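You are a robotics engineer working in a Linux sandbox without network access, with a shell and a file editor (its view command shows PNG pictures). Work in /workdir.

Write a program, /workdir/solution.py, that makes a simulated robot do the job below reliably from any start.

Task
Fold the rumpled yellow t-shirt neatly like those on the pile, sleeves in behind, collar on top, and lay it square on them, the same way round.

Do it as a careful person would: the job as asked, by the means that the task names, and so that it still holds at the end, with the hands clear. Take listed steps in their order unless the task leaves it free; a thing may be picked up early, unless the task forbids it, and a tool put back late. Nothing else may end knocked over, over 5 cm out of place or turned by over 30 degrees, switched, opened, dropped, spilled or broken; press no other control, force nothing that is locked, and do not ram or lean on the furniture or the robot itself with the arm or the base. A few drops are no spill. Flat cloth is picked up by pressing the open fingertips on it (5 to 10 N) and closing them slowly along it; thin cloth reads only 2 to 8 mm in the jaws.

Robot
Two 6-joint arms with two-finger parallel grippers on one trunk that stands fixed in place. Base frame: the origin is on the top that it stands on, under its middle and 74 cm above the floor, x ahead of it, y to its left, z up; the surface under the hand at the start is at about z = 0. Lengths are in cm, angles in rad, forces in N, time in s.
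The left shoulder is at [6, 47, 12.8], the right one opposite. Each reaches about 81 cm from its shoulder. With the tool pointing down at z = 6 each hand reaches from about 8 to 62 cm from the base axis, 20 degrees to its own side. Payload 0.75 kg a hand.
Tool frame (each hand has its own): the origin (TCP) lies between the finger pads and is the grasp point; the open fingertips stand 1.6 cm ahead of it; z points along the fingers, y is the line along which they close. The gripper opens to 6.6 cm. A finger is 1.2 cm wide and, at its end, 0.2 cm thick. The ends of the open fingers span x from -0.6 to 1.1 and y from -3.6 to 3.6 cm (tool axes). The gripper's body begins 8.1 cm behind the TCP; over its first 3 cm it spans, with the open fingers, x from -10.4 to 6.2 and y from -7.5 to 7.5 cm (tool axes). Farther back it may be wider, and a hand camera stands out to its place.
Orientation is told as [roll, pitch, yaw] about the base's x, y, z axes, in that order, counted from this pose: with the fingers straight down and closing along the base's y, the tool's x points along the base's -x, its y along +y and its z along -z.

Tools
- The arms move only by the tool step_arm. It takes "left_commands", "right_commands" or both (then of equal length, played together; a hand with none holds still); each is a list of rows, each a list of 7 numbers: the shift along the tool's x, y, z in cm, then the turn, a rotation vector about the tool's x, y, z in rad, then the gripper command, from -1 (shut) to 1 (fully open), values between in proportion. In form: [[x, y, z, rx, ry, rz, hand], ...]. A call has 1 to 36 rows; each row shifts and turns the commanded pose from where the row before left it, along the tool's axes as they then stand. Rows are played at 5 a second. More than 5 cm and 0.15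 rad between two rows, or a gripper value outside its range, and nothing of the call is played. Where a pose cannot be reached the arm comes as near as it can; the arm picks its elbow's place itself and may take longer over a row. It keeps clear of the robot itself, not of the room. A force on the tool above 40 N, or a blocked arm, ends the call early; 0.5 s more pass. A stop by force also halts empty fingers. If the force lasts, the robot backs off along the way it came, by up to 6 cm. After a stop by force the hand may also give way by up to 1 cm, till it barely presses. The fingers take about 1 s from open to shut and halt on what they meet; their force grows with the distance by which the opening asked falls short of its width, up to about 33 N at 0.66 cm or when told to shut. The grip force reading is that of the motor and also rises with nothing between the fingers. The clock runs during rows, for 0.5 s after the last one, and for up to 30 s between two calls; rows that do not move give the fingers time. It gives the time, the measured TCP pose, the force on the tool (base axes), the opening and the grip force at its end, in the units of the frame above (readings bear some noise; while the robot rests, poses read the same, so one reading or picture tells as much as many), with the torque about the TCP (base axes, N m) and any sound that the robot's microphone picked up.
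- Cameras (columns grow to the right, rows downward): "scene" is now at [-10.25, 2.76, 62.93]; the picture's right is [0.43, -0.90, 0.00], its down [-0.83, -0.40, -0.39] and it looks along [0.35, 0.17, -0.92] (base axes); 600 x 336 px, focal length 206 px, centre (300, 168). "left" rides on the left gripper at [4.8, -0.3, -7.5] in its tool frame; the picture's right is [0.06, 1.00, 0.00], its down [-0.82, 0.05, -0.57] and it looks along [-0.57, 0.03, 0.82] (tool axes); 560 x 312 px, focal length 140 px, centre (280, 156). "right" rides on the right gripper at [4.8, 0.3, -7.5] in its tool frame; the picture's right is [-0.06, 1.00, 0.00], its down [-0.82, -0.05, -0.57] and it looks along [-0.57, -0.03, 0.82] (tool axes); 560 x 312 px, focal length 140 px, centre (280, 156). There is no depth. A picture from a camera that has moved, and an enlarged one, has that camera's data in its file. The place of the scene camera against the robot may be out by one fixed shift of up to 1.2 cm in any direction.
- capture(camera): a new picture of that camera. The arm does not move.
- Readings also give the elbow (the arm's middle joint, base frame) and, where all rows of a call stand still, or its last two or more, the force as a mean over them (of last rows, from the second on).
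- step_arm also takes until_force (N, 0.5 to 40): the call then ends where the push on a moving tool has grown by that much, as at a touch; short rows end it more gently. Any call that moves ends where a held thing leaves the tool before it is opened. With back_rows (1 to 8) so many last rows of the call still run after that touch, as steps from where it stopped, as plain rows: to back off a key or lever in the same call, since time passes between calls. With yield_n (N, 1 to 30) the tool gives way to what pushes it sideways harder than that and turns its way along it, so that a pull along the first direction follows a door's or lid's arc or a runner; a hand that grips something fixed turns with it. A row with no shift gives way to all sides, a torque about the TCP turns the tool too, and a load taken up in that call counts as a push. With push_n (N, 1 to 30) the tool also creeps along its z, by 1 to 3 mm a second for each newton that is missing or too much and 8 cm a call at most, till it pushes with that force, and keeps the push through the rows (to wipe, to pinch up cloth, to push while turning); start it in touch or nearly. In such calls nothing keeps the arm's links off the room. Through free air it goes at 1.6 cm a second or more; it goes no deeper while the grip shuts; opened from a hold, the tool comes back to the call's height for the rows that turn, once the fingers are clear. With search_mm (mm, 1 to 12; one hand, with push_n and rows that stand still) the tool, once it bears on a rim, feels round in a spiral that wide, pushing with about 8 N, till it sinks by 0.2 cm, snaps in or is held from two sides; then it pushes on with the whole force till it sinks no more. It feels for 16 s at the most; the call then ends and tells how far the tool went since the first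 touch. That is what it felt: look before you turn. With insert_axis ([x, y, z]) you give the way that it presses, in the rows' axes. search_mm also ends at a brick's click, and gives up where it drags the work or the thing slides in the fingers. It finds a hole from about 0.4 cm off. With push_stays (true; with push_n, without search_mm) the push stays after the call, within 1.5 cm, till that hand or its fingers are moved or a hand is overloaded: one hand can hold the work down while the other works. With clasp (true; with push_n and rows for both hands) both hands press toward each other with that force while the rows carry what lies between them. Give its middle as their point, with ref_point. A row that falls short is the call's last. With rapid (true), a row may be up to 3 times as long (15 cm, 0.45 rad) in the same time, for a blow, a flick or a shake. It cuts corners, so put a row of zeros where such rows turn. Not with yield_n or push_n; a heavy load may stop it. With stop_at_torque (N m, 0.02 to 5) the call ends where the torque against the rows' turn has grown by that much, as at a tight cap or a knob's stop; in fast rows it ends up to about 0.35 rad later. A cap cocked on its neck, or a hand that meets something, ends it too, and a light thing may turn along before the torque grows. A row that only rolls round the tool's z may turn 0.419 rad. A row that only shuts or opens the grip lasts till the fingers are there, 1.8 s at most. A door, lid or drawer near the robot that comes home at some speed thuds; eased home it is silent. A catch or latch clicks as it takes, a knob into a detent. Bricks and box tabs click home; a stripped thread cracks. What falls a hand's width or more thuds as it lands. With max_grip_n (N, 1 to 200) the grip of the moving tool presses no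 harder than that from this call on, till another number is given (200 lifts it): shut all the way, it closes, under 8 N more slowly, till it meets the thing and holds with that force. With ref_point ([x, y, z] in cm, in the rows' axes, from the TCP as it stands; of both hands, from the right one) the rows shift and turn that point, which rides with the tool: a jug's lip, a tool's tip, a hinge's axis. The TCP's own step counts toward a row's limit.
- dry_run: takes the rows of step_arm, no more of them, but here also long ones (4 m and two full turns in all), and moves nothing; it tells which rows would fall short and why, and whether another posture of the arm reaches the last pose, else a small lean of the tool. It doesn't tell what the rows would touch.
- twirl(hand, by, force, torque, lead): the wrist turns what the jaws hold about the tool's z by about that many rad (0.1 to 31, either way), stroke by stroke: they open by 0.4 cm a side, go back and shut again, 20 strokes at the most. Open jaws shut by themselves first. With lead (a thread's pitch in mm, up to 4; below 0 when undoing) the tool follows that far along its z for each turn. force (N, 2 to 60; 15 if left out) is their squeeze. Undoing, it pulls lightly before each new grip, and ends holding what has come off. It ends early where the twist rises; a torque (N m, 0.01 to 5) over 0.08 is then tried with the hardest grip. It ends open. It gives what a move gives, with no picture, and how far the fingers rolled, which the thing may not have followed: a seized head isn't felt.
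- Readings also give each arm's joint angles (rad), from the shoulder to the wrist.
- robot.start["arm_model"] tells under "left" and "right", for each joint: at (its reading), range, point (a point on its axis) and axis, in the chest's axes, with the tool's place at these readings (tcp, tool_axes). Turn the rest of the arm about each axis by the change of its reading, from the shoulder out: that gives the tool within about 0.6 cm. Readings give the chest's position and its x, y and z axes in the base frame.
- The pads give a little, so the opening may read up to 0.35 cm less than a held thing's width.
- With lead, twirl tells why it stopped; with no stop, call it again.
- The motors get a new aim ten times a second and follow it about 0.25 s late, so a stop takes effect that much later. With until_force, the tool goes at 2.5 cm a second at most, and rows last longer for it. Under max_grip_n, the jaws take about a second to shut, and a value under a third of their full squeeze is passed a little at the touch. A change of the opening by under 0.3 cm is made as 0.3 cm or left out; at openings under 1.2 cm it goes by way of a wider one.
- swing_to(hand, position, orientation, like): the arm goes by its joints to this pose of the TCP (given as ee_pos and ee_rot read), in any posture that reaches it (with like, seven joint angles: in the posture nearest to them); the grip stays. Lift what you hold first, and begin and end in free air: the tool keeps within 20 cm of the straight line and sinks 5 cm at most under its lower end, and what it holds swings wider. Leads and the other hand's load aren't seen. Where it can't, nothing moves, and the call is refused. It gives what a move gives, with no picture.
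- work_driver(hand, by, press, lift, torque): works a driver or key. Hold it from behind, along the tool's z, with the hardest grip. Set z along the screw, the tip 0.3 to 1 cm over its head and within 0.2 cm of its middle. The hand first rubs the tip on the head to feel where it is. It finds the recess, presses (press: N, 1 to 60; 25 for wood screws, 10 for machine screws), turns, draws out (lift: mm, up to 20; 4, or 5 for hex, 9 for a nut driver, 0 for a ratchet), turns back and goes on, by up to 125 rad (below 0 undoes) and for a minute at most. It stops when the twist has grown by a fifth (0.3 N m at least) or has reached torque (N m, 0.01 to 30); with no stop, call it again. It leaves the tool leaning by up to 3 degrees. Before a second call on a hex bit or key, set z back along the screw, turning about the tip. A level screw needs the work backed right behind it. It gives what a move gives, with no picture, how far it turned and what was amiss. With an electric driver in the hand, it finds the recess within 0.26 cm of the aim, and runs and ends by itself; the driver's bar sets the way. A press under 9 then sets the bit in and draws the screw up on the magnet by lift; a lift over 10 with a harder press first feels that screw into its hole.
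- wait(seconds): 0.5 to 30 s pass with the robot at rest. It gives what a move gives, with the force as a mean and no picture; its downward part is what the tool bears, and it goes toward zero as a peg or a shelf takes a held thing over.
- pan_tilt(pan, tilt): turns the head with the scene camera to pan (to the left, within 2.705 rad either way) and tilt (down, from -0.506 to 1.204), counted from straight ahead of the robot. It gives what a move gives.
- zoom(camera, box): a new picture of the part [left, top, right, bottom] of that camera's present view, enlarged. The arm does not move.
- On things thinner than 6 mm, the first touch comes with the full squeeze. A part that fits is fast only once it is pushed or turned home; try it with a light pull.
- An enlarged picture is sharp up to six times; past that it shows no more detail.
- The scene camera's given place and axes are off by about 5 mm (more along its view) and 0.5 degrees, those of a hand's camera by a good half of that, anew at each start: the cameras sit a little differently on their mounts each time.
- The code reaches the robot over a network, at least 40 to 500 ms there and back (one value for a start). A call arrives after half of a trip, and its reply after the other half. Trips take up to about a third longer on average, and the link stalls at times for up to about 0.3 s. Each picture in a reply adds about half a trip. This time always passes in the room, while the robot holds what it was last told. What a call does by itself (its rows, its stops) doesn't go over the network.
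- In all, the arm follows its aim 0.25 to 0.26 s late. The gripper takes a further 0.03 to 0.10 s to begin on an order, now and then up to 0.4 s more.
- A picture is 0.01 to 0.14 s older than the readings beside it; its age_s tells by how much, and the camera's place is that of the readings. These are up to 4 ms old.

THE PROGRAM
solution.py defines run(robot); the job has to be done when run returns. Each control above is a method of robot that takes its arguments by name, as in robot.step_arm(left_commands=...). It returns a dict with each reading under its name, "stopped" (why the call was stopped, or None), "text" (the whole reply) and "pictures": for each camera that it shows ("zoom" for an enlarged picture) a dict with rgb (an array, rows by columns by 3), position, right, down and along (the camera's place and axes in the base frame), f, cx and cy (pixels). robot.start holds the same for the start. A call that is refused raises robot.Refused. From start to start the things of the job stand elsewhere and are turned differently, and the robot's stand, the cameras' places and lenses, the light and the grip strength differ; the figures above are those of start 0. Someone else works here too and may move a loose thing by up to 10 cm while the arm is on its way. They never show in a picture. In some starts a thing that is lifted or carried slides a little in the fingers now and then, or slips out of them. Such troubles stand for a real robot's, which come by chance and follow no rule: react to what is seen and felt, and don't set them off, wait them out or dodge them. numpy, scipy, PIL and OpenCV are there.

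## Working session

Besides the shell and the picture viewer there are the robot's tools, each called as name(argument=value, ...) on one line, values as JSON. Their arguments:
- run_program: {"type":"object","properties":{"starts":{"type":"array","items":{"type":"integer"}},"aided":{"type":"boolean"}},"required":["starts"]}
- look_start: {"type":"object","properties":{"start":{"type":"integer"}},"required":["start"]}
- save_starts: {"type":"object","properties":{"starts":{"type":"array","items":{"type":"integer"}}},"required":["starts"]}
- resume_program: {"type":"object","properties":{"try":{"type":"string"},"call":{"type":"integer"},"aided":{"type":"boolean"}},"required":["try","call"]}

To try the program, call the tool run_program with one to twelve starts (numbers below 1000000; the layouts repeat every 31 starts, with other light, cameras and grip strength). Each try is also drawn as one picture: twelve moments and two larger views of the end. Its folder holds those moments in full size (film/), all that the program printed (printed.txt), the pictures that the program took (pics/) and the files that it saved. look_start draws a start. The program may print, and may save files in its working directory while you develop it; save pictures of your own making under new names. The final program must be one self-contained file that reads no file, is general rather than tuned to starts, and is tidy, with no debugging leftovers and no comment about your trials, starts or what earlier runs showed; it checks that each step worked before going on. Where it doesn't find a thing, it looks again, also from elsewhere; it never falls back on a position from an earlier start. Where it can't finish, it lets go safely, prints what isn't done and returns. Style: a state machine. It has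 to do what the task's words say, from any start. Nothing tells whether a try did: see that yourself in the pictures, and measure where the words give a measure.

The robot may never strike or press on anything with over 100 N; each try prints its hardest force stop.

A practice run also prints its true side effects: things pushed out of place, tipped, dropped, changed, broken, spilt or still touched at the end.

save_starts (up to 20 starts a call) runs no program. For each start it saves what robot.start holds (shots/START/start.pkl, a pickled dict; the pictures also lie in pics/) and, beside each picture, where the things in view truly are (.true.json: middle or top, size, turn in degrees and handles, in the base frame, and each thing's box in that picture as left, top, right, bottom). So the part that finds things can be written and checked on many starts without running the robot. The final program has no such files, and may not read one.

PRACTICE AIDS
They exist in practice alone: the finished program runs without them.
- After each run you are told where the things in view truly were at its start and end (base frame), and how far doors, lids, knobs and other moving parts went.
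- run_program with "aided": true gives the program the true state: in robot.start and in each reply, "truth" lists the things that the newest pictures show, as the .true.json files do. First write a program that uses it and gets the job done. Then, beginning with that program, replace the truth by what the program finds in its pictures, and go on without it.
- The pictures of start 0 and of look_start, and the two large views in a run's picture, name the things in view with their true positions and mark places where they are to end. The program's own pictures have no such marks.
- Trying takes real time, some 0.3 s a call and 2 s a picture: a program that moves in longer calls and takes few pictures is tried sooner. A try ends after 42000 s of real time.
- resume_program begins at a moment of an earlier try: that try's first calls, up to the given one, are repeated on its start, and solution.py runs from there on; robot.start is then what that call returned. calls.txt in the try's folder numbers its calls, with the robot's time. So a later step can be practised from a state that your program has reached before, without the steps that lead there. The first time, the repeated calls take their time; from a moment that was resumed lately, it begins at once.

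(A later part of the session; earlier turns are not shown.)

```bash
cd /workdir && cat src/c_vision.py src/d_pattern.py
```

```text
# ---------------------------------------------------------------- pictures

class View:
    """One picture with its camera, put right by a shift and a small turn of the camera."""

    def __init__(self, picture, correction=np.zeros(6)):
        self.rgb = np.asarray(picture["rgb"])
        self.position = np.asarray(picture["position"], float) + correction[:3]
        self.axes = np.array([picture[key] for key in ("right", "down", "along")], float).T @ turn(correction[3:])
        self.f = float(picture["f"])
        self.centre = np.array([picture["cx"], picture["cy"]], float)

    def pixel(self, points):
        local = (np.asarray(points, float) - self.position) @ self.axes
        return self.centre + self.f * local[..., :2] / np.maximum(local[..., 2:], 1e-3)

    def ray(self, pixels):
        return unit(at_height((np.asarray(pixels, float) - self.centre) / self.f, 1.0) @ self.axes.T)

    def on_plane(self, pixels, point, normal):
        rays = self.ray(pixels)
        return self.position + rays * (((point - self.position) @ normal) / (rays @ normal))[..., None]

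    def sample(self, image, points):
        """The values of an image of this view at a 2-D array of points in the room."""
        where = np.clip(self.pixel(points) - 0.5, -1e4, 1e4).astype(np.float32)
        return cv2.remap(image, where[..., 0], where[..., 1], cv2.INTER_LINEAR)

    def covered_by(self, corners):
        """The pixels inside the convex hull of some points in the room."""
        mask = np.zeros(self.rgb.shape[:2], np.uint8)
        if ((corners - self.position) @ self.axes[:, 2]).min() > 1:
            cv2.fillConvexPoly(mask, cv2.convexHull(np.round(self.pixel(corners) - 0.5).astype(np.int32)), 1)
        return mask > 0


class Grid:
    """A raster over a rectangle of a plane; rows run along the first coordinate."""

    def __init__(self, low, high, per_cm):
        self.low, self.per_cm = np.asarray(low, float), per_cm
        self.shape = tuple(np.ceil((np.asarray(high) - self.low) * per_cm).astype(int))

    def points(self, cells=None):
        if cells is None:
            cells = np.stack(np.indices(self.shape), -1)
        return self.low + cells / self.per_cm

    def cells(self, points):
        return (np.asarray(points, float)[..., :2] - self.low) * self.per_cm

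    def filled(self, polygon):
        mask = np.zeros(self.shape, np.uint8)
        cv2.fillPoly(mask, [np.round(16 * self.cells(polygon)[:, ::-1]).astype(np.int32)], 1, shift=4)
        return mask > 0


class Region:
    """A patch of a plane, with its outline and the signed distance from it (negative inside)."""

    def __init__(self, grid, mask):
        self.grid, self.mask = grid, mask
        inside = mask.astype(np.uint8)
        outer = cv2.distanceTransform(1 - inside, cv2.DIST_L2, cv2.DIST_MASK_PRECISE)
        inner = cv2.distanceTransform(inside, cv2.DIST_L2, cv2.DIST_MASK_PRECISE)
        self.field = cv2.GaussianBlur(np.where(mask, 0.5 - inner, outer - 0.5) / grid.per_cm, (0, 0), 0.8)
        contour = max(cv2.findContours(inside, cv2.RETR_EXTERNAL, cv2.CHAIN_APPROX_NONE)[0], key=len)
        self.outline = resampled(grid.points(contour[:, 0, ::-1]), 0.25)
        self.area = mask.sum() / grid.per_cm ** 2
        self.centre = grid.points(np.argwhere(mask).mean(0))

    def distance(self, points):
        cells = self.grid.cells(points)
        held = np.clip(cells, 0, np.array(self.grid.shape) - 1.001)
        whole = held.astype(int)
        i, j = whole[..., 0], whole[..., 1]
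        a, b = held[..., 0] - i, held[..., 1] - j
        field = self.field
        return ((field[i, j] * (1 - b) + field[i, j + 1] * b) * (1 - a)
                + (field[i + 1, j] * (1 - b) + field[i + 1, j + 1] * b) * a
                + np.abs(cells - held).sum(-1) / self.grid.per_cm)

    def nearest_edge(self, point):
        return self.outline[np.linalg.norm(self.outline - point, axis=1).argmin()]


def resampled(polygon, spacing):
    """Evenly spaced points round a closed polygon."""
    closed = np.vstack([polygon, polygon[:1]])
    along = np.concatenate([[0], np.cumsum(np.linalg.norm(np.diff(closed, axis=0), axis=1))])
    marks = np.linspace(0, along[-1], max(3, round(along[-1] / spacing)), endpoint=False)
    return np.stack([np.interp(marks, along, closed[:, k]) for k in (0, 1)], -1)


def yellow(rgb):
    """The pixels of the cloth's colour, in light and in shade."""
    red, green, blue = cv2.split(cv2.GaussianBlur(rgb.astype(np.float32), (0, 0), 0.8))
    return ((np.minimum(red, 1.25 * green) - blue > 0.27 * red + 5) & (green < 1.13 * red) & (green > 0.48 * red))


def opened(mask, size):
    kernel = cv2.getStructuringElement(cv2.MORPH_ELLIPSE, (size, size))
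    return cv2.morphologyEx(mask.astype(np.uint8), cv2.MORPH_OPEN, kernel) > 0


def widened(mask, size):
    return cv2.dilate(mask.astype(np.uint8), cv2.getStructuringElement(cv2.MORPH_ELLIPSE, (size, size))) > 0


def patches(mask, least=1):
    """The connected parts of a mask with their holes filled, the largest first."""
    contours = cv2.findContours(mask.astype(np.uint8), cv2.RETR_EXTERNAL, cv2.CHAIN_APPROX_NONE)[0]
    return [cv2.drawContours(np.zeros(mask.shape, np.uint8), [contour], -1, 1, cv2.FILLED) > 0
            for contour in sorted(contours, key=cv2.contourArea, reverse=True) if cv2.contourArea(contour) >= least]


# ---------------------------------------------------------------- the shirt's pattern

# The flat shirt (cm): u from its middle line, v from the middle of its neck.
LENGTH, HALF_WIDTH, PRINT_DEPTH, CREASE = 43.2, 15.3, 14.4, 9.45
HALF_OUTLINE = np.array([(0, -0.2), (5.6, 0.8), (7, -0.2), (13.2, -2.9), (24.5, -10.2), (18.8, -18.7),
                         (HALF_WIDTH, -17.2), (HALF_WIDTH, -LENGTH)])
OUTLINE = np.vstack([HALF_OUTLINE, HALF_OUTLINE[:0:-1] * (-1, 1)])
HALF_TOP = np.array([(0, -0.3), (1, -0.23), (2, -0.11), (3, 0.1), (4, 0.39), (4.5, 0.64), (5, 0.98), (5.5, 0.93),
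                     (6, 0.54), (6.5, 0.06), (7, -0.19), (8, -0.66), (9, -1.12), (10, -1.53), (14, -3.5)])


def tips_of(silhouette, depth=3.0):
    """The corners of a silhouette, as (index on its outline, inward direction, sharpness)."""
    outline = silhouette.outline
    step = round(depth / 0.25)
    before, after = np.roll(outline, step, 0) - outline, np.roll(outline, -step, 0) - outline
    inwards = unit(unit(before) + unit(after))
    sharpness = np.where(silhouette.distance(outline + 0.5 * (before + after)) < 0,
                         math.pi - np.arccos(np.clip((unit(before) * unit(after)).sum(1), -1, 1)), 0)
    return [(k, inwards[k], float(sharpness[k])) for k in range(len(outline))
            if sharpness[k] > 0.5 and sharpness[k] >= np.roll(sharpness, step - k)[:2 * step + 1].max()]


def likely_hems(silhouette):
    """Straight edges between two corners that may be the hem: (doubt, frame, width), the best first."""
    outline, found = silhouette.outline, []
    corners = [index for index, _, sharpness in tips_of(silhouette) if sharpness > 0.6]
    for first, second in itertools.permutations(corners, 2):
        ring = np.roll(outline, -first, 0)
        last = (second - first) % len(outline)
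        width = np.linalg.norm(ring[last] - ring[0])
        if not 23 < width < 36 or 0.25 * last > 1.3 * width:
            continue
        frame = Frame((ring[0] + ring[last]) / 2, heading(ring[last] - ring[0]) + QUARTER)
        if frame.local(silhouette.centre)[1] < 0:
            frame = Frame(frame.origin, frame.angle + math.pi)
        ring = frame.local(ring)
        doubt = ((width - 30.8) / 2.5) ** 2 + (np.abs(ring[:last, 1]).mean() / 0.9) ** 2
        doubt += excess((34 - ring[:, 1].max()) / 4) + excess((ring[:, 1].max() - 47) / 2)
        for corner, way in ((0, -1), (last, 1)):
            flank = (ring[(corner + way * np.arange(12, 76)) % len(ring)] - ring[corner]) * (-np.sign(ring[corner, 0]), 1)
            slant = np.median(np.arctan2(flank[:, 0], flank[:, 1]))
            doubt += (slant / (0.21 if slant < 0 else 0.49)) ** 2 + np.abs(flank @ direction(-slant)).mean() ** 2
        found.append((float(doubt), frame, float(width)))
    return sorted(found, key=lambda entry: entry[0])


def likely_collars(silhouette, reach=10.0):
    """The stretches of the outline that look most like the collar: (error, frame at the neck), the best first."""
    half = HALF_TOP[HALF_TOP[:, 0] <= reach]
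    top = np.vstack([half[:0:-1] * (-1, 1), half])
    before, after = np.roll(silhouette.outline, 21, 0), np.roll(silhouette.outline, -21, 0)
    ups = unit(after - before)[:, ::-1] * (-1, 1)
    ups *= np.sign(np.median(silhouette.distance(silhouette.outline + ups)))
    necks = (before + after) / 2 - 0.95 * ups
    laid = necks[:, None] + top[:, :1] * (ups[:, ::-1] * (1, -1))[:, None] + top[:, 1:] * ups[:, None]
    errors = (silhouette.distance(laid) ** 2).mean(1)
    shoulders = np.maximum(top[:, :1] * (1, -1) - 6, 0) / 4

    def residuals(values):
        bent = top * (1 + values[3] / 10, 1) + np.outer(shoulders @ values[4:], (0, 1))
        return np.concatenate([silhouette.distance(Frame(values[:2], values[2] / 8).world(bent)), 0.75 * values[3:]])

    dips = [k for k in np.argsort(errors) if errors[k] <= np.roll(errors, 10 - k)[:21].min()]
    fits = [least_squares(residuals, [*necks[k], 8 * heading(ups[k]), 0, 0, 0], max_nfev=15) for k in dips[:5]]
    return [(math.sqrt(2 * fit.cost / len(top)), Frame(fit.x[:2], fit.x[2] / 8))
            for fit in sorted(fits, key=lambda fit: fit.cost)]


def farthest(points, axis, way, marks):
    """The indices of the points of an outline that lie farthest one way along an axis, at marks of the other axis."""
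    aside = np.abs(points[:, 1 - axis] - np.reshape(marks, (-1, 1)))
    return (way * points[:, axis] - 200 * np.maximum(aside - 0.4, 0)).argmax(1)


class Edge:
    """The straight line nearest to one side of an outline between two marks, as far as that side is in plain view."""

    def __init__(self, points, plain, axis, way, low, high, usual):
        marks = np.linspace(low, high, 29)
        found = farthest(points, axis, way, marks)
        marks, values = marks[plain[found]], points[found[plain[found]], axis]
        self.seen = len(marks) > 3
        if not self.seen:
            marks, values = np.zeros(1), np.array([usual])
        first, second = np.nonzero(marks[:, None] - marks > 4)
        self.slope = float(np.median((values[second] - values[first]) / (marks[second] - marks[first]))) if len(first) > 5 else 0.0
        self.offset = float(np.median(values - self.slope * marks))
        self.roughness = float(np.sqrt(np.mean((values - self.at(marks)) ** 2)))
        self.bulge = float(np.max(way * (values - self.at(marks))))

    def at(self, mark):
        return self.offset + self.slope * mark


class Trunk:
    """The hem and the sides of a shirt that lies face up; the sides named in folded are turned under.

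    Its frame has its origin at the neck and runs along the shirt's middle line, as the open sides
    tell it, or else along the creases.
    """

    def __init__(self, outline, plain, neck, folded=()):
        frame, span = neck, {way: way * (7.0 if way in folded else 13.5) for way in (-1, 1)}
        for _ in range(4):
            self.frame, self.outline = frame, frame.local(outline)
            self.hem = Edge(self.outline, plain, 1, -1, span[-1], span[1], -LENGTH)
            self.length = -self.hem.offset
            self.sides = {way: Edge(self.outline, plain, 0, way, 3 - self.length, -4 if way in folded else 19 - self.length,
                                    way * (CREASE if way in folded else HALF_WIDTH)) for way in (-1, 1)}
            level = 8 - self.length
            slopes = [(side.at(level) - way * HALF_WIDTH) / level
                      for way, side in self.sides.items() if side.seen and way not in folded]
            frame = frame.moved(twist=-math.atan(np.mean(slopes or [self.sides[way].slope for way in folded] or 0)))
        self.top = float(self.outline[:, 1].max())

    def top_at(self, u):
        return self.outline[farthest(self.outline, 1, 1, u)[0], 1]

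    def reach(self, way, v):
        """How far out one side lies at this level."""
        return way * self.sides[way].at(v)

    def width(self, v):
        return self.reach(1, v) + self.reach(-1, v)
```

```bash
cd /workdir && cat src/e_room.py src/f_plan.py
```

```text
# ---------------------------------------------------------------- the camera, the pile and the table

TABLE_GRID = Grid((-30, -70), (75, 70), 2)
CLOTH_HEIGHT = 0.5


def fingertip_pixel(view, backdrop, tip, axes):
    """Where the end of the shut fingers shows against the backdrop, or None."""
    expected = view.pixel(tip)
    along = unit(expected - view.pixel(tip - 4 * axes[:, 2]))
    per_cm = view.f / np.linalg.norm(tip - view.position)
    pixels = np.stack(np.indices(view.rgb.shape[:2])[::-1], -1) + 0.5
    before = backdrop.sample(backdrop.rgb, view.position + 50 * view.ray(pixels))
    ratio = ((cv2.GaussianBlur(view.rgb, (0, 0), 1.5) + 8.0) / (before + 8.0)).min(-1)
    ratio = np.clip(200 * ratio, 0, 200).astype(np.uint8)
    near = np.linalg.norm(pixels - expected, axis=-1) < 5 * per_cm
    if near.sum() < 100:
        return None
    limit = cv2.threshold(ratio[near], 0, 1, cv2.THRESH_OTSU)[0]
    fingers = patches(opened(near & (ratio <= limit), 5), per_cm ** 2)
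    if not fingers:
        return None
    found = pixels[fingers[0]]
    reach = found @ along
    end = found[reach > reach.max() - 0.35 * per_cm].mean(0)
    end += along * (reach.max() - end @ along)
    return end if np.linalg.norm(end - expected) < 4 * per_cm else None


def camera_correction(sightings):
    """The shift and turn of the scene camera that best explain (picture, point, pixel) sightings."""
    def residuals(correction):
        misses = []
        for picture, point, pixel in sightings:
            view = View(picture, correction)
            misses.append((view.pixel(point) - pixel) * np.linalg.norm(point - view.position) / view.f / 0.35)
        return np.concatenate(misses)

    spread = np.array([1.0, 1.0, 1.0, 0.012, 0.012, 0.012])
    best = least_squares(lambda x: np.concatenate([residuals(x * spread), x]), np.zeros(6),
                         loss="soft_l1", f_scale=1.5).x * spread
    return best, float(np.median(np.linalg.norm(residuals(best).reshape(-1, 2), axis=1)) * 0.35)


class Pile:
    """The stack of folded shirts; its frame lies in the middle of the top one."""

    HALF_SIZE = np.array([9.2, 11.2])
    PRINT = np.array([0.0, -4.8])
    HEIGHT = 6.2

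    def __init__(self, frame):
        self.frame = frame

    def corners(self, margin=0.0, height=HEIGHT):
        ring = self.frame.world(np.array([(1, 1), (-1, 1), (-1, -1), (1, -1)]) * (self.HALF_SIZE + margin))
        return np.vstack([at_height(ring, height), at_height(ring, 0.0)])

    def distance(self, points):
        return box_distance(self.frame.local(points), self.HALF_SIZE + 0.5)

    def shift_from(self, other):
        return float(np.linalg.norm(self.corners() - other.corners(), axis=1).max())


def top_of_pile(view):
    """The yellow patches at the pile's height that bear a print: (cloth, print) pairs of regions."""
    grid = Grid(TABLE_GRID.low, (75, 70), 5)
    cloth = view.sample(255 * yellow(view.rgb).astype(np.uint8), at_height(grid.points(), Pile.HEIGHT)) > 127
    colours = view.sample(view.rgb, at_height(grid.points(), Pile.HEIGHT))
    found = []
    for patch in patches(cloth, 200 * grid.per_cm ** 2):
        marks = opened(patch & ~cloth & (colours.max(-1) > 0.4 * np.median(colours[patch & cloth][:, 0])), 7)
        marks = patches(widened(marks, 9), 35 * grid.per_cm ** 2)
        if marks:
            found.append((Region(grid, patch), Region(grid, marks[0])))
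    return sorted(found, key=lambda pair: -pair[1].area)


def fit_pile(view, cloth, mark):
    """Fits the top shirt's edges that face away from the camera, with the print off its middle."""
    along = np.linspace(-0.7, 0.7, 12)[:, None]
    outwards = np.repeat([(1, 0), (-1, 0), (0, -1), (0, 1)], len(along), axis=0)
    rim = (outwards + np.tile(along, (4, 1)) * outwards[:, ::-1]) * (Pile.HALF_SIZE - (0.3, 0.4))

    def residuals(values):
        frame = Frame(values[:2], values[2] / 10)
        gaps = cloth.distance(frame.world(rim))
        hides_side = ((rim - frame.local(view.position)) * outwards).sum(-1) > 2
        gaps = np.where(hides_side, gaps, np.maximum(gaps, 0) + 0.1 * np.minimum(gaps, 0))
        return np.concatenate([gaps, np.tile(frame.local(mark.centre) - Pile.PRINT, 12)])

    starts = [np.array([*Frame(mark.centre, angle).world(-Pile.PRINT), 10 * angle])
              for angle in np.radians(np.arange(0, 360, 6))]
    start = min(starts, key=lambda values: np.minimum(np.abs(residuals(values)), 3).sum())
    best = least_squares(residuals, start, loss="cauchy", f_scale=0.6, diff_step=1e-3)
    return Pile(Frame(best.x[:2], wrapped(best.x[2] / 10))), float(np.abs(best.fun).mean())


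class Table:
    """How far a point is from the table's edge and from the things that stand on it."""

    def __init__(self, view):
        floor = at_height(TABLE_GRID.points(), 0.0)
        cloth = widened(view.sample(255 * yellow(view.rgb).astype(np.uint8), floor) > 0, 9)
        tone = np.log(cv2.medianBlur(view.sample(view.rgb, floor), 5) + 6.0)
        change = tone - np.median(tone[widened(cloth, 21) & ~cloth], axis=0)
        light = change.mean(-1)
        hue = np.linalg.norm(change - light[..., None], axis=-1)
        bare = patches(opened((np.abs(light + 0.2) < 0.8) & (hue < 0.12 - 0.1 * np.minimum(light, 0)), 5))[0]
        top = TABLE_GRID.filled(cv2.convexHull(TABLE_GRID.points()[bare].astype(np.float32))[:, 0])
        things = opened(top & ~bare & ~cloth, 9)
        things |= np.linalg.norm(floor, axis=-1) < POST_FOOT_RADIUS
        for shoulder in SHOULDER.values():
            things |= np.linalg.norm(floor[..., :2] - shoulder[:2], axis=-1) < ARM_FOOT_RADIUS
        self.top, self.things = Region(TABLE_GRID, top), Region(TABLE_GRID, things)


class Sight:
    """The shirt as one close-up shows it: its silhouette, where that is its own edge, its print and its ridges."""

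    WHOLE_PRINT, STEEP_SHADE = 38.0, 0.15

    def __init__(self, view, silhouette, plain, height):
        self.view, self.silhouette, self.plain = view, silhouette, plain
        per_cm = silhouette.grid.per_cm
        points = silhouette.grid.points()
        colours = view.sample(view.rgb, at_height(points, height))
        lit = colours.max(-1) > 0.4 * np.median(colours[silhouette.mask][:, 0])
        marks = opened((silhouette.field < -0.7) & ~yellow(colours) & lit, 7)
        groups = patches(widened(marks, 15))
        self.print = points[marks & groups[0]] if groups else np.zeros((0, 2))
        self.print_middle = None
        if len(self.print) > self.WHOLE_PRINT * per_cm ** 2:
            self.print_middle = np.array(cv2.minEnclosingCircle(self.print.astype(np.float32))[0])
        bare = ~widened(~yellow(colours), 9) & (silhouette.field < -1.0)
        light = np.log(colours[..., :2].sum(-1) + 10.0)
        shade = cv2.GaussianBlur(light * bare, (0, 0), 2.6) / (cv2.GaussianBlur(1.0 * bare, (0, 0), 2.6) + 1e-6)
        self.ridges = points[bare & (np.hypot(*np.gradient(shade)) * per_cm > self.STEEP_SHADE)]

    def area_of(self, points, frame, middle, half_size):
        """The area that those of some points of the silhouette's grid cover which lie in a rectangle of a frame."""
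        inside = box_distance(frame.local(points) - middle, half_size) < 0
        return float(inside.sum()) / self.silhouette.grid.per_cm ** 2

    def wrinkles(self, trunk):
        """The area of the ridges on a trunk, short of its seams and rounded edges."""
        left, right = (min(trunk.reach(way, -trunk.length / 2) - 2, 12) for way in (-1, 1))
        return self.area_of(self.ridges, trunk.frame, ((right - left) / 2, -2 - trunk.length / 2),
                            ((right + left) / 2, trunk.length / 2 - 5))

    def collars(self, reach=10.0):
        """The likely collars whose outline is in plain view."""
        hidden = self.silhouette.outline[~self.plain]
        return [(error, frame) for error, frame in likely_collars(self.silhouette, reach)
                if (np.linalg.norm(hidden - frame.origin, axis=1) < 6).sum() < 12]

    def collar_above_print(self, reach):
        """The frame of the collar that fits with the place of the print, or None."""
        if self.print_middle is None:
            return None
        for error, collar in likely_collars(self.silhouette, reach):
            if error < 0.36 and np.linalg.norm((collar.local(self.print_middle) + (0, PRINT_DEPTH)) / (4, 2.5)) < 1:
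                return collar
        return None

    def neck(self, angle):
        """The frame at the neck of a folded shirt that points about this way, or None."""
        if self.print_middle is None:
            return None
        frame = Frame(self.print_middle, angle)
        outline = frame.local(self.silhouette.outline)
        frame = frame.moved((0, outline[farthest(outline, 1, 1, 0)[0], 1] + 0.3))
        collar = self.collar_above_print(8)
        if collar is not None and np.linalg.norm(collar.origin - frame.origin) < 3.5:
            return Frame(collar.origin, angle)
        return frame

    def trunk(self, neck, folded=()):
        return Trunk(self.silhouette.outline, self.plain, neck, folded)


class Eyes:
    """The scene camera and what it has shown of the pile and the table."""

    PAN, TILT = 0.0, 1.2
    PILE_MARGIN = 1.2

    def __init__(self, robot):
        self.robot = robot
        self.correction, self.calibrated = np.zeros(6), False
        self.overview = self.pile = self.table = None

    def turn_head(self, pan=PAN, tilt=TILT):
        self.robot.pan_tilt(pan=pan, tilt=tilt)

    def capture(self):
        self.overview = View(self.robot.capture(camera="scene")["pictures"]["scene"], self.correction)
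        return self.overview

    def enlarge(self, points, margin):
        """The raw picture of the part of the view that holds these points."""
        around = np.reshape(points, (-1, 1, 3)) + margin * np.array([(1, 1, 0), (1, -1, 0), (-1, 1, 0), (-1, -1, 0)])
        pixels = self.overview.pixel(around.reshape(-1, 3))
        size = np.array(self.overview.rgb.shape[1::-1])
        low = np.clip(pixels.min(0), 0, size - 20)
        high = np.clip(pixels.max(0), low + 20, size)
        return self.robot.zoom(camera="scene", box=[*low.tolist(), *high.tolist()])["pictures"]["zoom"]

    def close_up(self, points, margin):
        return View(self.enlarge(points, margin), self.correction)

    def find_pile(self, tolerance=0.8):
        """Looks for the pile in the newest overview, near where it was; keeps the last sighting if it is covered."""
        found = [fit_pile(self.overview, *pair) for pair in top_of_pile(self.overview)]
        found = [(pile, error) for pile, error in found if self.pile is None or pile.shift_from(self.pile) < 18]
        pile, error = min(found, key=lambda entry: entry[1], default=(None, math.inf))
        if error < tolerance:
            self.pile = pile
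        return error

    def behind_pile(self, margin):
        """The part of the table that the pile hides."""
        corners = self.overview.on_plane(self.overview.pixel(self.pile.corners(margin)), CLOTH_HEIGHT * UP, UP)
        return Region(TABLE_GRID, TABLE_GRID.filled(cv2.convexHull(corners[:, :2].astype(np.float32))[:, 0]))

    def _cloth(self, view, grid, height):
        mask = yellow(view.rgb) & ~view.covered_by(self.pile.corners(self.PILE_MARGIN))
        mask = view.sample(255 * mask.astype(np.uint8), at_height(grid.points(), height)) > 127
        return patches(opened(mask, 3), 30 * grid.per_cm ** 2)

    def find_shirt(self, height=CLOTH_HEIGHT):
        """The shirt beside the pile, or None if the newest overview does not show it."""
        rough = self._cloth(self.overview, TABLE_GRID, height)
        if not rough:
            return None
        points = TABLE_GRID.points()[rough[0]]
        view = self.close_up(at_height(points[::7], 0.0), 4)
        grid = Grid(points.min(0) - 8, points.max(0) + 8, 6)
        fine = self._cloth(view, grid, height)
        if not fine:
            return None
        silhouette = Region(grid, fine[0])
        room = np.minimum(self.behind_pile(self.PILE_MARGIN).distance(silhouette.outline),
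                          -self.table.top.distance(silhouette.outline))
        return Sight(view, silhouette, room > 0.6, height)


# ---------------------------------------------------------------- planning

TWIST_STEP = math.radians(10)
TWISTS = TWIST_STEP * np.arange(-14, 15)
TILTS = np.radians(np.arange(-30, 51, 5))
LEANS = turn([(0, 0, 0)] + [angle * at_height(direction(azimuth), 0.0) for angle in np.radians(np.arange(12, 100, 12))
                            for azimuth in np.radians(np.arange(0, 360, 20))])


def pose_costs(side, point, axes, pile, partner=None):
    """How awkward poses are: out of reach, or near the post, the pile, the table or the other hand."""
    span, stoop, bend, forearm = arm_posture(side, point + 1.0 * UP, axes)
    roll = np.arctan2((forearm * axes[..., 1]).sum(-1), -(forearm * axes[..., 0]).sum(-1))
    cost = 8 * excess(span - WRIST_REACH + 0.3) + 0.1 * excess(span - 55) + 1000 * excess(stoop - STOOP + 0.02)
    cost += 100 * excess(bend - WRIST_BEND + 0.08)
    sideways = unit(np.cross(UP, forearm))
    droop = (np.cross(sideways, forearm) * axes[..., 2]).sum(-1)
    cost += 30 * excess(0.3 - droop) + 30 * excess(np.abs(roll) - 2.5)
    hull = point + np.swapaxes(axes @ GRIPPER_HULL.T, -1, -2)
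    arm = (point - HAND * axes[..., 2])[..., None, :] - forearm[..., None, :] * np.array([[0], [9], [18]])
    cost += 0.2 * excess(16 - np.linalg.norm(arm[..., 0, :2] - SHOULDER[side][:2], axis=-1))
    gap = np.minimum(post_distance(hull).min(-1), post_distance(arm).min(-1) - 3.5)
    cost += 0.5 * excess(5 - gap) + 15 * excess(2.8 - gap)
    cost += 5 * excess(1 - hull[..., 2].min(-1))
    if pile.distance(point) < 25 and point[2] < 25:
        cost += 5 * excess(2 - np.maximum(pile.distance(hull), hull[..., 2] - Pile.HEIGHT).min(-1))
    if partner is not None:
        middle = (point[:2] + partner[:2]) / 2
        cost += 3 * excess(((hull[..., :2] - middle) @ unit(partner[:2] - middle)).max(-1) + 2.5)
    return cost + (1.0 if point[2] < 10 else 0.3) * (1 + axes[..., 2, 2]) + (point[2] < 10) * 2 * axes[..., 2, 1] ** 2


class Pinch:
    """Where the fingers are to pinch, and the heading of the line along which they close."""

    def __init__(self, point, closing, height=0.3, strictness=4.0):
        self.point, self.closing, self.strictness = at_height(point, height), closing, strictness


class Plan:
    """Poses for one hand or two along legs of points, so that the cloth in the fingers is twisted little.

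    A hand starts with a Pinch or from the pose in which it holds cloth already. A leg gives each
    hand an array of points.
    """

    def __init__(self, pile, starts, legs, twist_cost=1.0):
        sides = list(starts)
        first = {side: start.point if isinstance(start, Pinch) else start[0] for side, start in starts.items()}
        lines = {side: np.vstack([first[side]] + [leg[side] for leg in legs]) for side in sides}
        ends = np.cumsum([0] + [len(leg[sides[0]]) for leg in legs])
        between = lines[sides[0]] - lines[sides[-1]]
        turns = np.unwrap(np.arctan2(between[:, 1], between[:, 0]))
        self.cost, poses = 0.0, {}
        for side in sides:
            partners = lines[OTHER[side]] if len(sides) == 2 else [None] * len(turns)
            cost, axes = self._axes_along(pile, side, starts[side], lines[side], partners, turns, twist_cost)
            self.cost += cost
            poses[side] = list(zip(lines[side], axes))
        self.starts = {side: poses[side][0] for side in sides}
        self.legs = [{side: poses[side][a + 1:b + 1] for side in sides} for a, b in zip(ends, ends[1:])]

    @staticmethod
    def _axes_along(pile, side, start, points, partners, turns, twist_cost):
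        """Chooses first the yaw at each point and then the lean, each time for the whole way at once."""
        pinching = isinstance(start, Pinch)
        natural = (start.closing - QUARTER if pinching else yaw_of(start[1])) + turns - turns[0]
        bearings = np.unwrap([bearing(side, point) for point in points])
        yaws = list((bearings + wrapped(natural - bearings, TWIST_STEP))[:, None] + TWISTS)
        options = [LEANS @ tool_axes(yaw[:, None], 0.0) for yaw in yaws]
        if pinching:
            options[0] = tool_axes(yaws[0][:, None], TILTS)
            first = start.strictness * wrapped(yaws[0] - natural[0], math.pi) ** 2 + 0.15 * TWISTS ** 2
        else:
            yaws[0] = bearings[:1] + wrapped(natural[0] - bearings[0])
            options[0], first = start[1][None, None], 0.0
        costs = [pose_costs(side, *stop) for stop in zip(points, options, itertools.repeat(pile), partners)]
        twists = [after - before[:, None] for before, after in zip(yaws, yaws[1:])]
        total, chosen = cheapest_chain(
            [first + costs[0].min(1)] + [0.35 * (cost.min(1) + 0.05 * TWISTS ** 2) for cost in costs[1:]],
            [3 * twist_cost * (twist - shared) ** 2 + 50 * excess(np.abs(twist) - 1)
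             for twist, shared in zip(twists, np.diff(turns))])
        options = [option[index] for option, index in zip(options, chosen)]
        _, leans = cheapest_chain([cost[index] * (1 if k else 4) for k, (cost, index) in enumerate(zip(costs, chosen))],
                                  [6 * (1 - before[..., 2] @ after[..., 2].T) for before, after in zip(options, options[1:])])
        return total, [option[index] for option, index in zip(options, leans)]


def cheapest_chain(costs, step_costs):
    """One choice from each list of costs, so that they and the steps between them cost least: (cost, choices)."""
    total, came_from = costs[0], []
    for cost, step in zip(costs[1:], step_costs):
        ways = total[:, None] + step
        came_from.append(ways.argmin(0))
        total = ways.min(0) + cost
    chosen = [total.argmin()]
    for links in reversed(came_from):
        chosen.insert(0, links[chosen[0]])
    return float(total.min()), chosen


def slope_down(length, drag, end_height=1.2):
    """The profile, as (way still to go, height), on which hanging cloth of this length is laid down."""
    share = np.linspace(0, 1, 9)
    return np.stack([(length + drag) * (1 - share), end_height + (length + 2.5 - end_height) * (1 - share ** 1.35)], -1)


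def lay_points(spot, way, profile):
    """The points of a hand that follows a profile along a way and ends above spot."""
    return at_height(np.asarray(spot)[:2] - profile[:, :1] * way, profile[:, 1])


def post_gap(side, points, height):
    """How far ahead of the post an arm passes on its way to points at this height; negative if it passes behind."""
    shoulder = SHOULDER[side][:2]
    offset = points[..., :2] - shoulder
    post = POST_FOOT[:2] + np.multiply.outer((height + 8) / POST_TOP[2], (POST_TOP - POST_FOOT)[:2]) - shoulder
    share = np.clip((offset * post).sum(-1) / ((offset * offset).sum(-1) + 1e-6), 0, 1)
    nearest = share[..., None] * offset - post
    return np.linalg.norm(nearest, axis=-1) * np.where((share < 1) & (nearest[..., 0] < 0), -1, 1)


def detour(side, points):
    """The shifts that take points out of the zone above the shoulder and keep the arm off the post."""
    offset = points[..., :2] - SHOULDER[side][:2]
    shift = unit(offset) * np.maximum(20 - np.linalg.norm(offset, axis=-1, keepdims=True), 0)
    shift[..., 0] += 1.2 * np.maximum(15 - post_gap(side, points, points[..., 2]), 0)
    return at_height(shift, 0.0)


def with_detour(ways, weights):
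    """The ways of two hands, shifted alike as far as either of them needs it."""
    left, right = (detour(side, ways[side]) for side in SIDES)
    shift = np.where(np.abs(left) > np.abs(right), left, right) * np.reshape(weights, (-1, 1))
    return {side: way + shift for side, way in ways.items()}


def lift_points(starts, ends, count=6):
    """Ways on which two hands rise early, turn about each other and keep the cloth between them spread."""
    share = np.linspace(0, 1, count + 1)[1:]
    first, last = (pair["left"] - pair["right"] for pair in (starts, ends))
    angles = heading(first) + share ** 1.5 * wrapped(heading(last) - heading(first))
    spans = np.interp(share, (0, 1), (np.linalg.norm(first[:2]), np.linalg.norm(last[:2])))
    start, end = sum(starts.values()) / 2, sum(ends.values()) / 2
    middles = start + (end - start) * np.stack([share ** 1.5, share ** 1.5, 1 - (1 - share) ** 2], -1)
    ways = {side: middles + at_height(SIGN[side] * spans[:, None] / 2 * direction(angles), 0.0) for side in SIDES}
    return with_detour(ways, np.minimum(3 * (1 - share), 1))


def hang_and_lay(starts, ends, way, profile):
    """Two legs: from the pinches up into a hang, and from there down along a profile to the ends."""
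    lay = {side: lay_points(ends[side], way, profile) for side in SIDES}
    raised = {side: at_height(starts[side], max(starts[side][2], 3) + 1) for side in SIDES}
    lift = lift_points(raised, {side: lay[side][0] for side in SIDES})
    return [{side: np.vstack([raised[side], lift[side]]) for side in SIDES}, {side: lay[side][1:] for side in SIDES}]
```

```bash
cd /workdir && cat src/g_hands.py src/h_survey.py
```

```text
# ---------------------------------------------------------------- handling cloth

class Hands:
    """Pinches cloth, carries it and lets go of it."""

    TRAVEL_HEIGHT, HOVER_HEIGHT = 13.0, 2.6
    PINCH_FORCE, SPREAD_FORCE, DRIFT = 8.0, 4.0, 0.4
    LEAST_WIDTH = {1: 0.05, 2: 0.19, 4: 0.45, 8: 1.0}
    REST = {side: outward(side, (33, 47 * SIGN[side], 24), 0.0) for side in SIDES}

    def __init__(self, arms):
        self.arms = arms

    def _route(self, side, point, axes):
        """A way to a pose above the things on the table, turning the wrist the way that is free."""
        start, start_axes = self.arms.aim[side]
        start = at_height(start, max(start[2], self.TRAVEL_HEIGHT))
        end = at_height(point, max(point[2] + 2, self.TRAVEL_HEIGHT) if point[2] < self.TRAVEL_HEIGHT else point[2])
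        middle = (start + end) / 2
        middle[0] = max(middle[0], min(20.0, 34.0 - abs(middle[1])))
        middle += detour(side, middle)
        twists = [wrapped(yaw_of(each) - bearing(side, place)) for place, each in ((start, start_axes), (end, axes))]
        lean = (lean_of(start_axes) + lean_of(axes)) / 2
        halfway = turn(lean) @ tool_axes(bearing(side, middle) + sum(twists) / 2, 0.0)
        return [(start, start_axes), (middle, halfway), (end, axes), (point, axes)]

    def go(self, poses, openings=None):
        self.arms.move({side: self._route(side, *pose) for side, pose in poses.items()}, openings=openings)

    def park(self):
        """Takes the hands out of the camera's view, keeping most of their twist."""
        poses = {}
        for side in SIDES:
            (point, axes), rest = self.arms.aim[side], self.REST[side][0]
            if np.linalg.norm(point - rest) > 1:
                twist = np.clip(wrapped(yaw_of(axes) - bearing(side, point)), -1.6, 1.6)
                poses[side] = rest, tool_axes(bearing(side, rest) + twist, 0.0)
        if poses:
            self.go(poses)

    def pinch(self, poses, opening, layers=1):
        """Pinches the cloth at these poses; a hand that gets too few layers tries again, wider and harder."""
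        arms = self.arms
        self.go({side: (point + self.HOVER_HEIGHT * UP, axes) for side, (point, axes) in poses.items()},
                dict.fromkeys(poses, opening))
        for attempt in range(3):
            if attempt:
                self.spread_and_let_go(poses, opening)
                opening = min(opening + 0.8, FULL_OPENING)
                arms.move({side: [(arms.aim[side][0] + 1.5 * UP, None)] for side in poses})
                arms.move({side: [(point + self.HOVER_HEIGHT * UP, axes)] for side, (point, axes) in poses.items()},
                          2.0, dict.fromkeys(poses, opening))
            self._touch({side: point for side, (point, _) in poses.items()})
            self._press(poses, self.PINCH_FORCE + 2 * attempt + 0.4 * layers)
            arms.work_fingers(dict.fromkeys(poses, 0.0), 3 + round(opening / 2))
            arms.flush()
            poses = {side: pose for side, pose in poses.items()
                     if not arms.holds_cloth(side) or arms.width(side) < self.LEAST_WIDTH[layers]}
            if not poses:
                return
        raise Setback("the fingers did not catch the cloth")

    def _touch(self, points):
        """Lowers the hovering fingertips onto the cloth, allowing for their lag and their drift from the shoulder."""
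        arms = self.arms
        points = {side: point - at_height(self.DRIFT * direction(bearing(side, point)), 0.0) for side, point in points.items()}
        if max(np.linalg.norm(arms.lag(side)[:2]) for side in points) > 1.0:
            arms.move({side: [(at_height(point - arms.lag(side), arms.aim[side][0][2] - 0.7), None)]
                       for side, point in points.items()})
        arms.move({side: [(point - arms.lag(side) + rise * UP, None) for rise in (0.9, -0.1 - 5 * give(side, point))]
                   for side, point in points.items()}, 1.5)

    def _press(self, sides, force):
        """Feels its way down till the fingertips bear on something, and queues the rest of the push."""
        arms = self.arms
        for attempt in range(4):
            arms.queue({side: [(arms.aim[side][0] - UP * np.clip(
                (force - arms.push(side)) * give(side, arms.aim[side][0]), -0.3, 1.0), None)] for side in sides})
            if attempt == 3 or all(arms.push(side) > 0.35 * force for side in sides):
                return arms.pause(sides, 1)
            arms.flush()

    def carry(self, leg, speed, rest=0):
        """Takes the held cloth along a leg of a plan, lets it come to rest and makes sure that it is still held."""
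        self.arms.queue(leg, speed)
        self.arms.pause(leg, rest)
        self.arms.flush()
        if not all(self.arms.holds_cloth(side) for side in leg):
            raise Setback("the cloth slipped out of the fingers")

    def lay(self, leg, speed, exact=1):
        """Carries along a leg, making up for the joints' lag on its last few points."""
        self.carry({side: poses[:-exact] for side, poses in leg.items()}, speed)
        lags = {side: np.clip(self.arms.lag(side), -2, 2) for side in leg}
        self.carry({side: [(point - lags[side], axes) for point, axes in poses[-exact:]] for side, poses in leg.items()},
                   min(speed, 2.0))

    def let_go(self, sides, opening=3.5, sweep=(0.0, 0.0)):
        """Opens and lifts the fingers, which first sweep the pinched ridge flat if asked."""
        self.arms.work_fingers(dict.fromkeys(sides, opening), 2)
        self.arms.pause(sides, 2)
        self._lift_off(sides, sweep)

    def _lift_off(self, sides, sweep=(0.0, 0.0)):
        arms = self.arms
        swept = {side: arms.aim[side][0] + at_height(sweep, 0.0) for side in sides}
        arms.queue({side: [(point, None), (point + 3 * UP - 2 * arms.aim[side][1][:, 2], None)]
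                    for side, point in swept.items()}, 2.0)
        arms.flush()

    def withdraw(self, side):
        """Opens a hand wherever it has got to and takes it to its rest by the joints."""
        arms = self.arms
        arms.work_fingers({side: 3.5}, 2)
        arms.pause([side], 2)
        with contextlib.suppress(Setback):
            arms.move({side: [(at_height(arms.aim[side][0], max(arms.aim[side][0][2], self.TRAVEL_HEIGHT)), None)]})
        arms.resync()
        arms.swing(side, *self.REST[side])

    def set_down(self, height):
        """Queues the lowering of both hands till their fingertips bear lightly on something at this height."""
        arms = self.arms
        arms.queue({side: [(arms.aim[side][0] - (arms.place(side)[2] - height + self.SPREAD_FORCE * give(
            side, arms.aim[side][0])) * UP, None)] for side in SIDES}, 1.0)

    def spread_and_let_go(self, sides, opening, shift=(0.0, 0.0)):
        """Opens fingers whose tips bear on the cloth, which draws the pinched ridge out again, and lifts them."""
        self.arms.work_fingers(dict.fromkeys(sides, opening), 3 + round(opening / 2), dict.fromkeys(sides, at_height(shift, 0.0)))
        self.arms.pause(sides, 1)
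        self._lift_off(sides)


# ---------------------------------------------------------------- where to work

def reach_cost(side, points, height=0.0):
    """How awkward it is for a hand to work above these points of the table."""
    distance = np.linalg.norm(points - SHOULDER[side][:2], axis=-1)
    stretch = np.hypot(distance, max(height - 13, 0)) - 0.5 * min(height, 14)
    return (0.01 * excess(stretch - 56) + 0.5 * excess(stretch - 69) + 0.2 * excess(22 - distance)
            + 0.5 * excess(12 - post_gap(side, points, height)))


def pair_cost(points, height=0.0):
    """How awkward it is for both hands to work above their points at once."""
    cost = 30 * excess(-0.1 - unit(points["left"] - points["right"])[..., 1])
    for side in SIDES:
        arm, other = (points[each] - SHOULDER[side][:2] for each in (side, OTHER[side]))
        share = np.clip((other * arm).sum(-1) / ((arm * arm).sum(-1) + 1e-6), 0, 1)
        cost += reach_cost(side, points[side], height)
        cost += 0.1 * excess(13 - np.linalg.norm(other - share[..., None] * arm, axis=-1))
    return cost


def snug_cost(points):
    """How awkward it is for hands that work close together to lean away from each other."""
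    return sum(20 * excess(0.2 - (unit(points[side] - points[OTHER[side]])
                                  * unit(SHOULDER[side][:2] - points[side])).sum(-1)) for side in SIDES)


def cost_of(option):
    return option[0]


def both_ways(first, second):
    """The two ways to share two things out between the hands."""
    return [{"left": first, "right": second}, {"left": second, "right": first}]


class Floor:
    """How ill each point of the table suits cloth that only lies there, and cloth that has to be seen and pinched."""

    def __init__(self, eyes):
        points, edge = TABLE_GRID.points(), eyes.table.top.field
        things = np.minimum(eyes.table.things.field, eyes.pile.distance(points))
        hidden = eyes.behind_pile(eyes.PILE_MARGIN).field
        self.blocked = excess(1.5 - things) + 0.03 * excess(5 - things)
        self.loose = 0.15 * np.minimum(self.blocked, 16) + 0.08 * np.clip(edge + 2, 0, 12) + 0.1 * np.clip(2 - hidden, 0, 4)
        self.firm = excess(2.5 - np.minimum(things, hidden)) + excess(edge + 2.5) + 0.05 * excess(edge + 6)
        self.middles = points[(self.firm < 0.5) & (np.abs(points[..., 1]) < 44) & (points[..., 0] > 0) & (points % 2 == 0).all(-1)]
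        room = np.minimum(things, -edge) - 0.3 * np.linalg.norm(points - (25, 0), axis=-1)
        self.middle = points.reshape(-1, 2)[room.argmax()]


def sampled(field, points):
    cells = np.clip(np.round(TABLE_GRID.cells(points)).astype(int), 0, np.array(TABLE_GRID.shape) - 1)
    return field[cells[..., 0], cells[..., 1]]


class Places:
    """The frames in which the shirt lies fairly free on the table, with the cost of each.

    The shirt is given by the points of its body and by those of its sleeves, which may ride up on things.
    """

    def __init__(self, floor, body, sleeves):
        self.floor, footprint = floor, np.vstack([body, sleeves])
        origins, angles, costs = [], [], []
        for angle in np.radians(np.arange(-180, 180, 7.5)):
            turned = Frame((0, 0), angle).world(footprint)
            origins.append(floor.middles - turned.mean(0))
            angles.append(np.full(len(floor.middles), angle))
            points = origins[-1][:, None] + turned
            costs.append(sampled(floor.loose, points).sum(1) + sampled(floor.blocked, points[:, :len(body)]).max(1)
                         + 0.01 * np.linalg.norm(floor.middles - (20, 0), axis=1))
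        costs = np.concatenate(costs)
        kept = costs < costs.min() + 30
        self.origins, self.angles, self.costs = np.vstack(origins)[kept], np.concatenate(angles)[kept], costs[kept]
        self.v = direction(self.angles)
        self.u = self.v[:, ::-1] * (1, -1)

    def world(self, local):
        return self.origins + local[0] * self.u + local[1] * self.v

    def pair(self, spots, shift=(0, 0), height=0.0):
        """The cost in each frame of having the hands above these spots."""
        return pair_cost({side: self.world(np.add(spot, shift)) for side, spot in spots.items()}, height)

    def firm(self, *spots):
        """The cost in each frame of needing these spots on the table and in plain view."""
        return sum(sampled(self.floor.firm, self.world(spot)) for spot in spots)

    def lay(self, spots, way, profile):
        """The cost in each frame of laying cloth down along a way, with the hands ending on these spots."""
        return self.pair(spots) + self.pair(spots, -profile[0, 0] * np.array(way), profile[0, 1])

    def best(self, costs):
        total = self.costs + costs
        return float(total.min()), Frame(self.origins[total.argmin()], self.angles[total.argmin()])


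def lattice(us, vs):
    return np.array([(u, v) for u in us for v in vs], float)


# The shirt's parts and pinches in its own frame, and the ways of the hands as (way still to go, height).
BODY = lattice(np.linspace(-HALF_WIDTH, HALF_WIDTH, 9), np.linspace(-LENGTH, -2, 11))
SLEEVES = np.array([(way * u, v) for way in (1, -1) for u, v in ((19, -7), (24, -10), (18, -12), (21.5, -14), (19, -18))])
DIAGONAL = Frame((-4.75, -26.75), -2.25)
TOP_PINCH, HEM_PINCH = -3.3, 2.0 - LENGTH
SHOULDER_SPOT, CORNER_SPOT = (12.3, -4.0), (13.4, HEM_PINCH)
SHEET_SLOPE = slope_down(40, 6)
DIAGONAL_SLOPE = slope_down(30, 6, 1.5)
TRAIL_SLOPE = slope_down(51, 4, 6)
FIRST_FOLD_SLOPE = np.array([(41, 35.5), (35, 32), (29, 25.5), (23, 18.5), (16, 13), (10, 8.2), (5, 4.5), (0, 1.0)])
SECOND_FOLD_RISE = np.array([(1.8, 5), (5.5, 10), (10.5, 14.5), (15, 16.5), (19, 16.5)])
SECOND_FOLD_SLOPE = np.array([(14, 11.8), (9.5, 8.2), (4.7, 4.4), (0, 1.0)])
HALF_FOLD_RISE = np.array([(26, 4), (28.5, 9), (32, 15)])
HALF_FOLD_SLOPE = np.array([(24, 15.5), (17, 15.3), (12, 13.5), (7.5, 10), (3.2, 5.5), (0, 1.5)])
HALF_FOLD_TRAVEL = 25.0
PILE_SLOPE = np.array([(19.5, 20.5), (19, 15.5), (13, 13), (7.5, 10), (3.2, 6.5), (0.7, 3.8), (0, 1.8)]) + (0, Pile.HEIGHT)


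def fold_spots(way, top_hand):
    """The ends of a side's crease, shared out between the hands."""
    return {top_hand: np.array([way * CREASE, TOP_PINCH]), OTHER[top_hand]: np.array([way * CREASE, HEM_PINCH])}


def across(spot, right_hand):
    """A spot on the shirt's right and its mirror image, shared out between the hands."""
    return {right_hand: np.array(spot), OTHER[right_hand]: np.array(spot) * (-1, 1)}


class Survey:
    """The best places on this table for each step, as (cost, frame), with an eye to the steps that follow."""

    def __init__(self, eyes):
        self.pile, self.floor = eyes.pile, Floor(eyes)
        self.edge_of = {side: -int(SIGN[side]) if self.pile.frame.v[0] > 0 else int(SIGN[side]) for side in SIDES}
        self.strips = {key: place for way in (1, -1) for key, place in self._strips(way).items()}

    def _strips(self, way):
        """Where to lay the shirt as its first side is folded, by that side and the hand at the collar."""
        body = BODY.copy()
        body[:, 0] = way * np.minimum(way * body[:, 0], CREASE)
        places = Places(self.floor, np.unique(body, axis=0), SLEEVES[way * SLEEVES[:, 0] < 0])
        later = np.minimum(*(places.pair(spots) + places.pair(spots, (way * 19, 0), 15)
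                             for spots in (fold_spots(-way, side) for side in SIDES)))
        later += places.firm(*lattice((-CREASE, CREASE), (TOP_PINCH, -22, HEM_PINCH)), (0, 0), (0, -LENGTH))
        middle = {side: (7 * self.edge_of[side], -21) for side in SIDES}
        later += places.pair(middle) + places.pair(middle, (0, 7), 15) + places.pair(middle, (0, -HALF_FOLD_TRAVEL))
        later += 0.5 * places.firm(*lattice((-CREASE, 0, CREASE), [-22 - HALF_FOLD_TRAVEL]))
        later += sum(0.15 * excess(11 - self.pile.distance(places.world((u, -21 - HALF_FOLD_TRAVEL)))) for u in (-9, 9))
        later += snug_cost({side: places.world(np.add(spot, (0, -5))) for side, spot in middle.items()})
        later += 0.3 * wrapped(places.angles - self.pile.frame.angle) ** 2
        return {(way, side): places.best(later + places.lay(fold_spots(way, side), (way, 0), FIRST_FOLD_SLOPE))
                for side in SIDES}

    def _flat(self):
        """The places for the whole shirt, and the cost in each of going on to fold it."""
        places = Places(self.floor, BODY, SLEEVES)
        later = np.min([cost + places.pair(fold_spots(way, side))
                        + places.firm(*fold_spots(way, side).values(), (way * 14, -LENGTH), (way * 14, -30))
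                        for (way, side), (cost, _) in self.strips.items()], 0)
        return places, later + places.firm((-8, 0), (8, 0))

    @functools.cache
    def sheet(self, spot, right_hand):
        """Where to lay the whole shirt, held by its shoulders or by the corners of its hem."""
        places, later = self._flat
        way = (0, 1 if spot == SHOULDER_SPOT else -1)
        return places.best(later + places.lay(across(spot, right_hand), way, SHEET_SLOPE))

    @functools.cache
    def diagonal(self, first, way):
        """Where to lay the shirt out between a cuff, in the first hand and on this side, and the far corner of its hem."""
        def placed(points):
            local = DIAGONAL.local(points)
            return np.stack([way * local[..., 0], -np.abs(local[..., 1])], -1)

        places = Places(self.floor, placed(BODY[DIAGONAL.local(BODY)[:, 1] < 1]), placed(SLEEVES))
        later = np.minimum(*(places.pair({side: placed(spot) for side, spot in across(SHOULDER_SPOT, hand).items()})
                             + self.sheet(SHOULDER_SPOT, hand)[0] for hand in SIDES))
        later += places.firm(*placed(lattice((-12, 0, 12), [-2])))
        if way < 0:
            later += 10 + min(self.sheet(CORNER_SPOT, hand)[0] for hand in SIDES) - min(self.strips.values(), key=cost_of)[0]
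        return places.best(later + places.lay(across((way * 24, 0), first), (0, 1), DIAGONAL_SLOPE))

    @functools.cache
    def trail(self, side):
        """Where one hand draws the hanging shirt out, so that the other hand reaches its far end."""
        places = Places(self.floor, lattice((-6, 0, 6), np.arange(-48, -5, 4)), lattice([0], (-4, 0)))
        costs = sum(places.pair({side: (0, 0), OTHER[side]: (0, v)}) + places.firm((0, v)) for v in (-48, -38))
        costs += reach_cost(side, places.world((0, -TRAIL_SLOPE[0, 0])), TRAIL_SLOPE[0, 1])
        costs += min(self.diagonal(side, way)[0] for way in (1, -1))
        return places.best(costs + 4 * (1 - np.cos(places.angles - SIGN[side] * math.pi / 4)))
```

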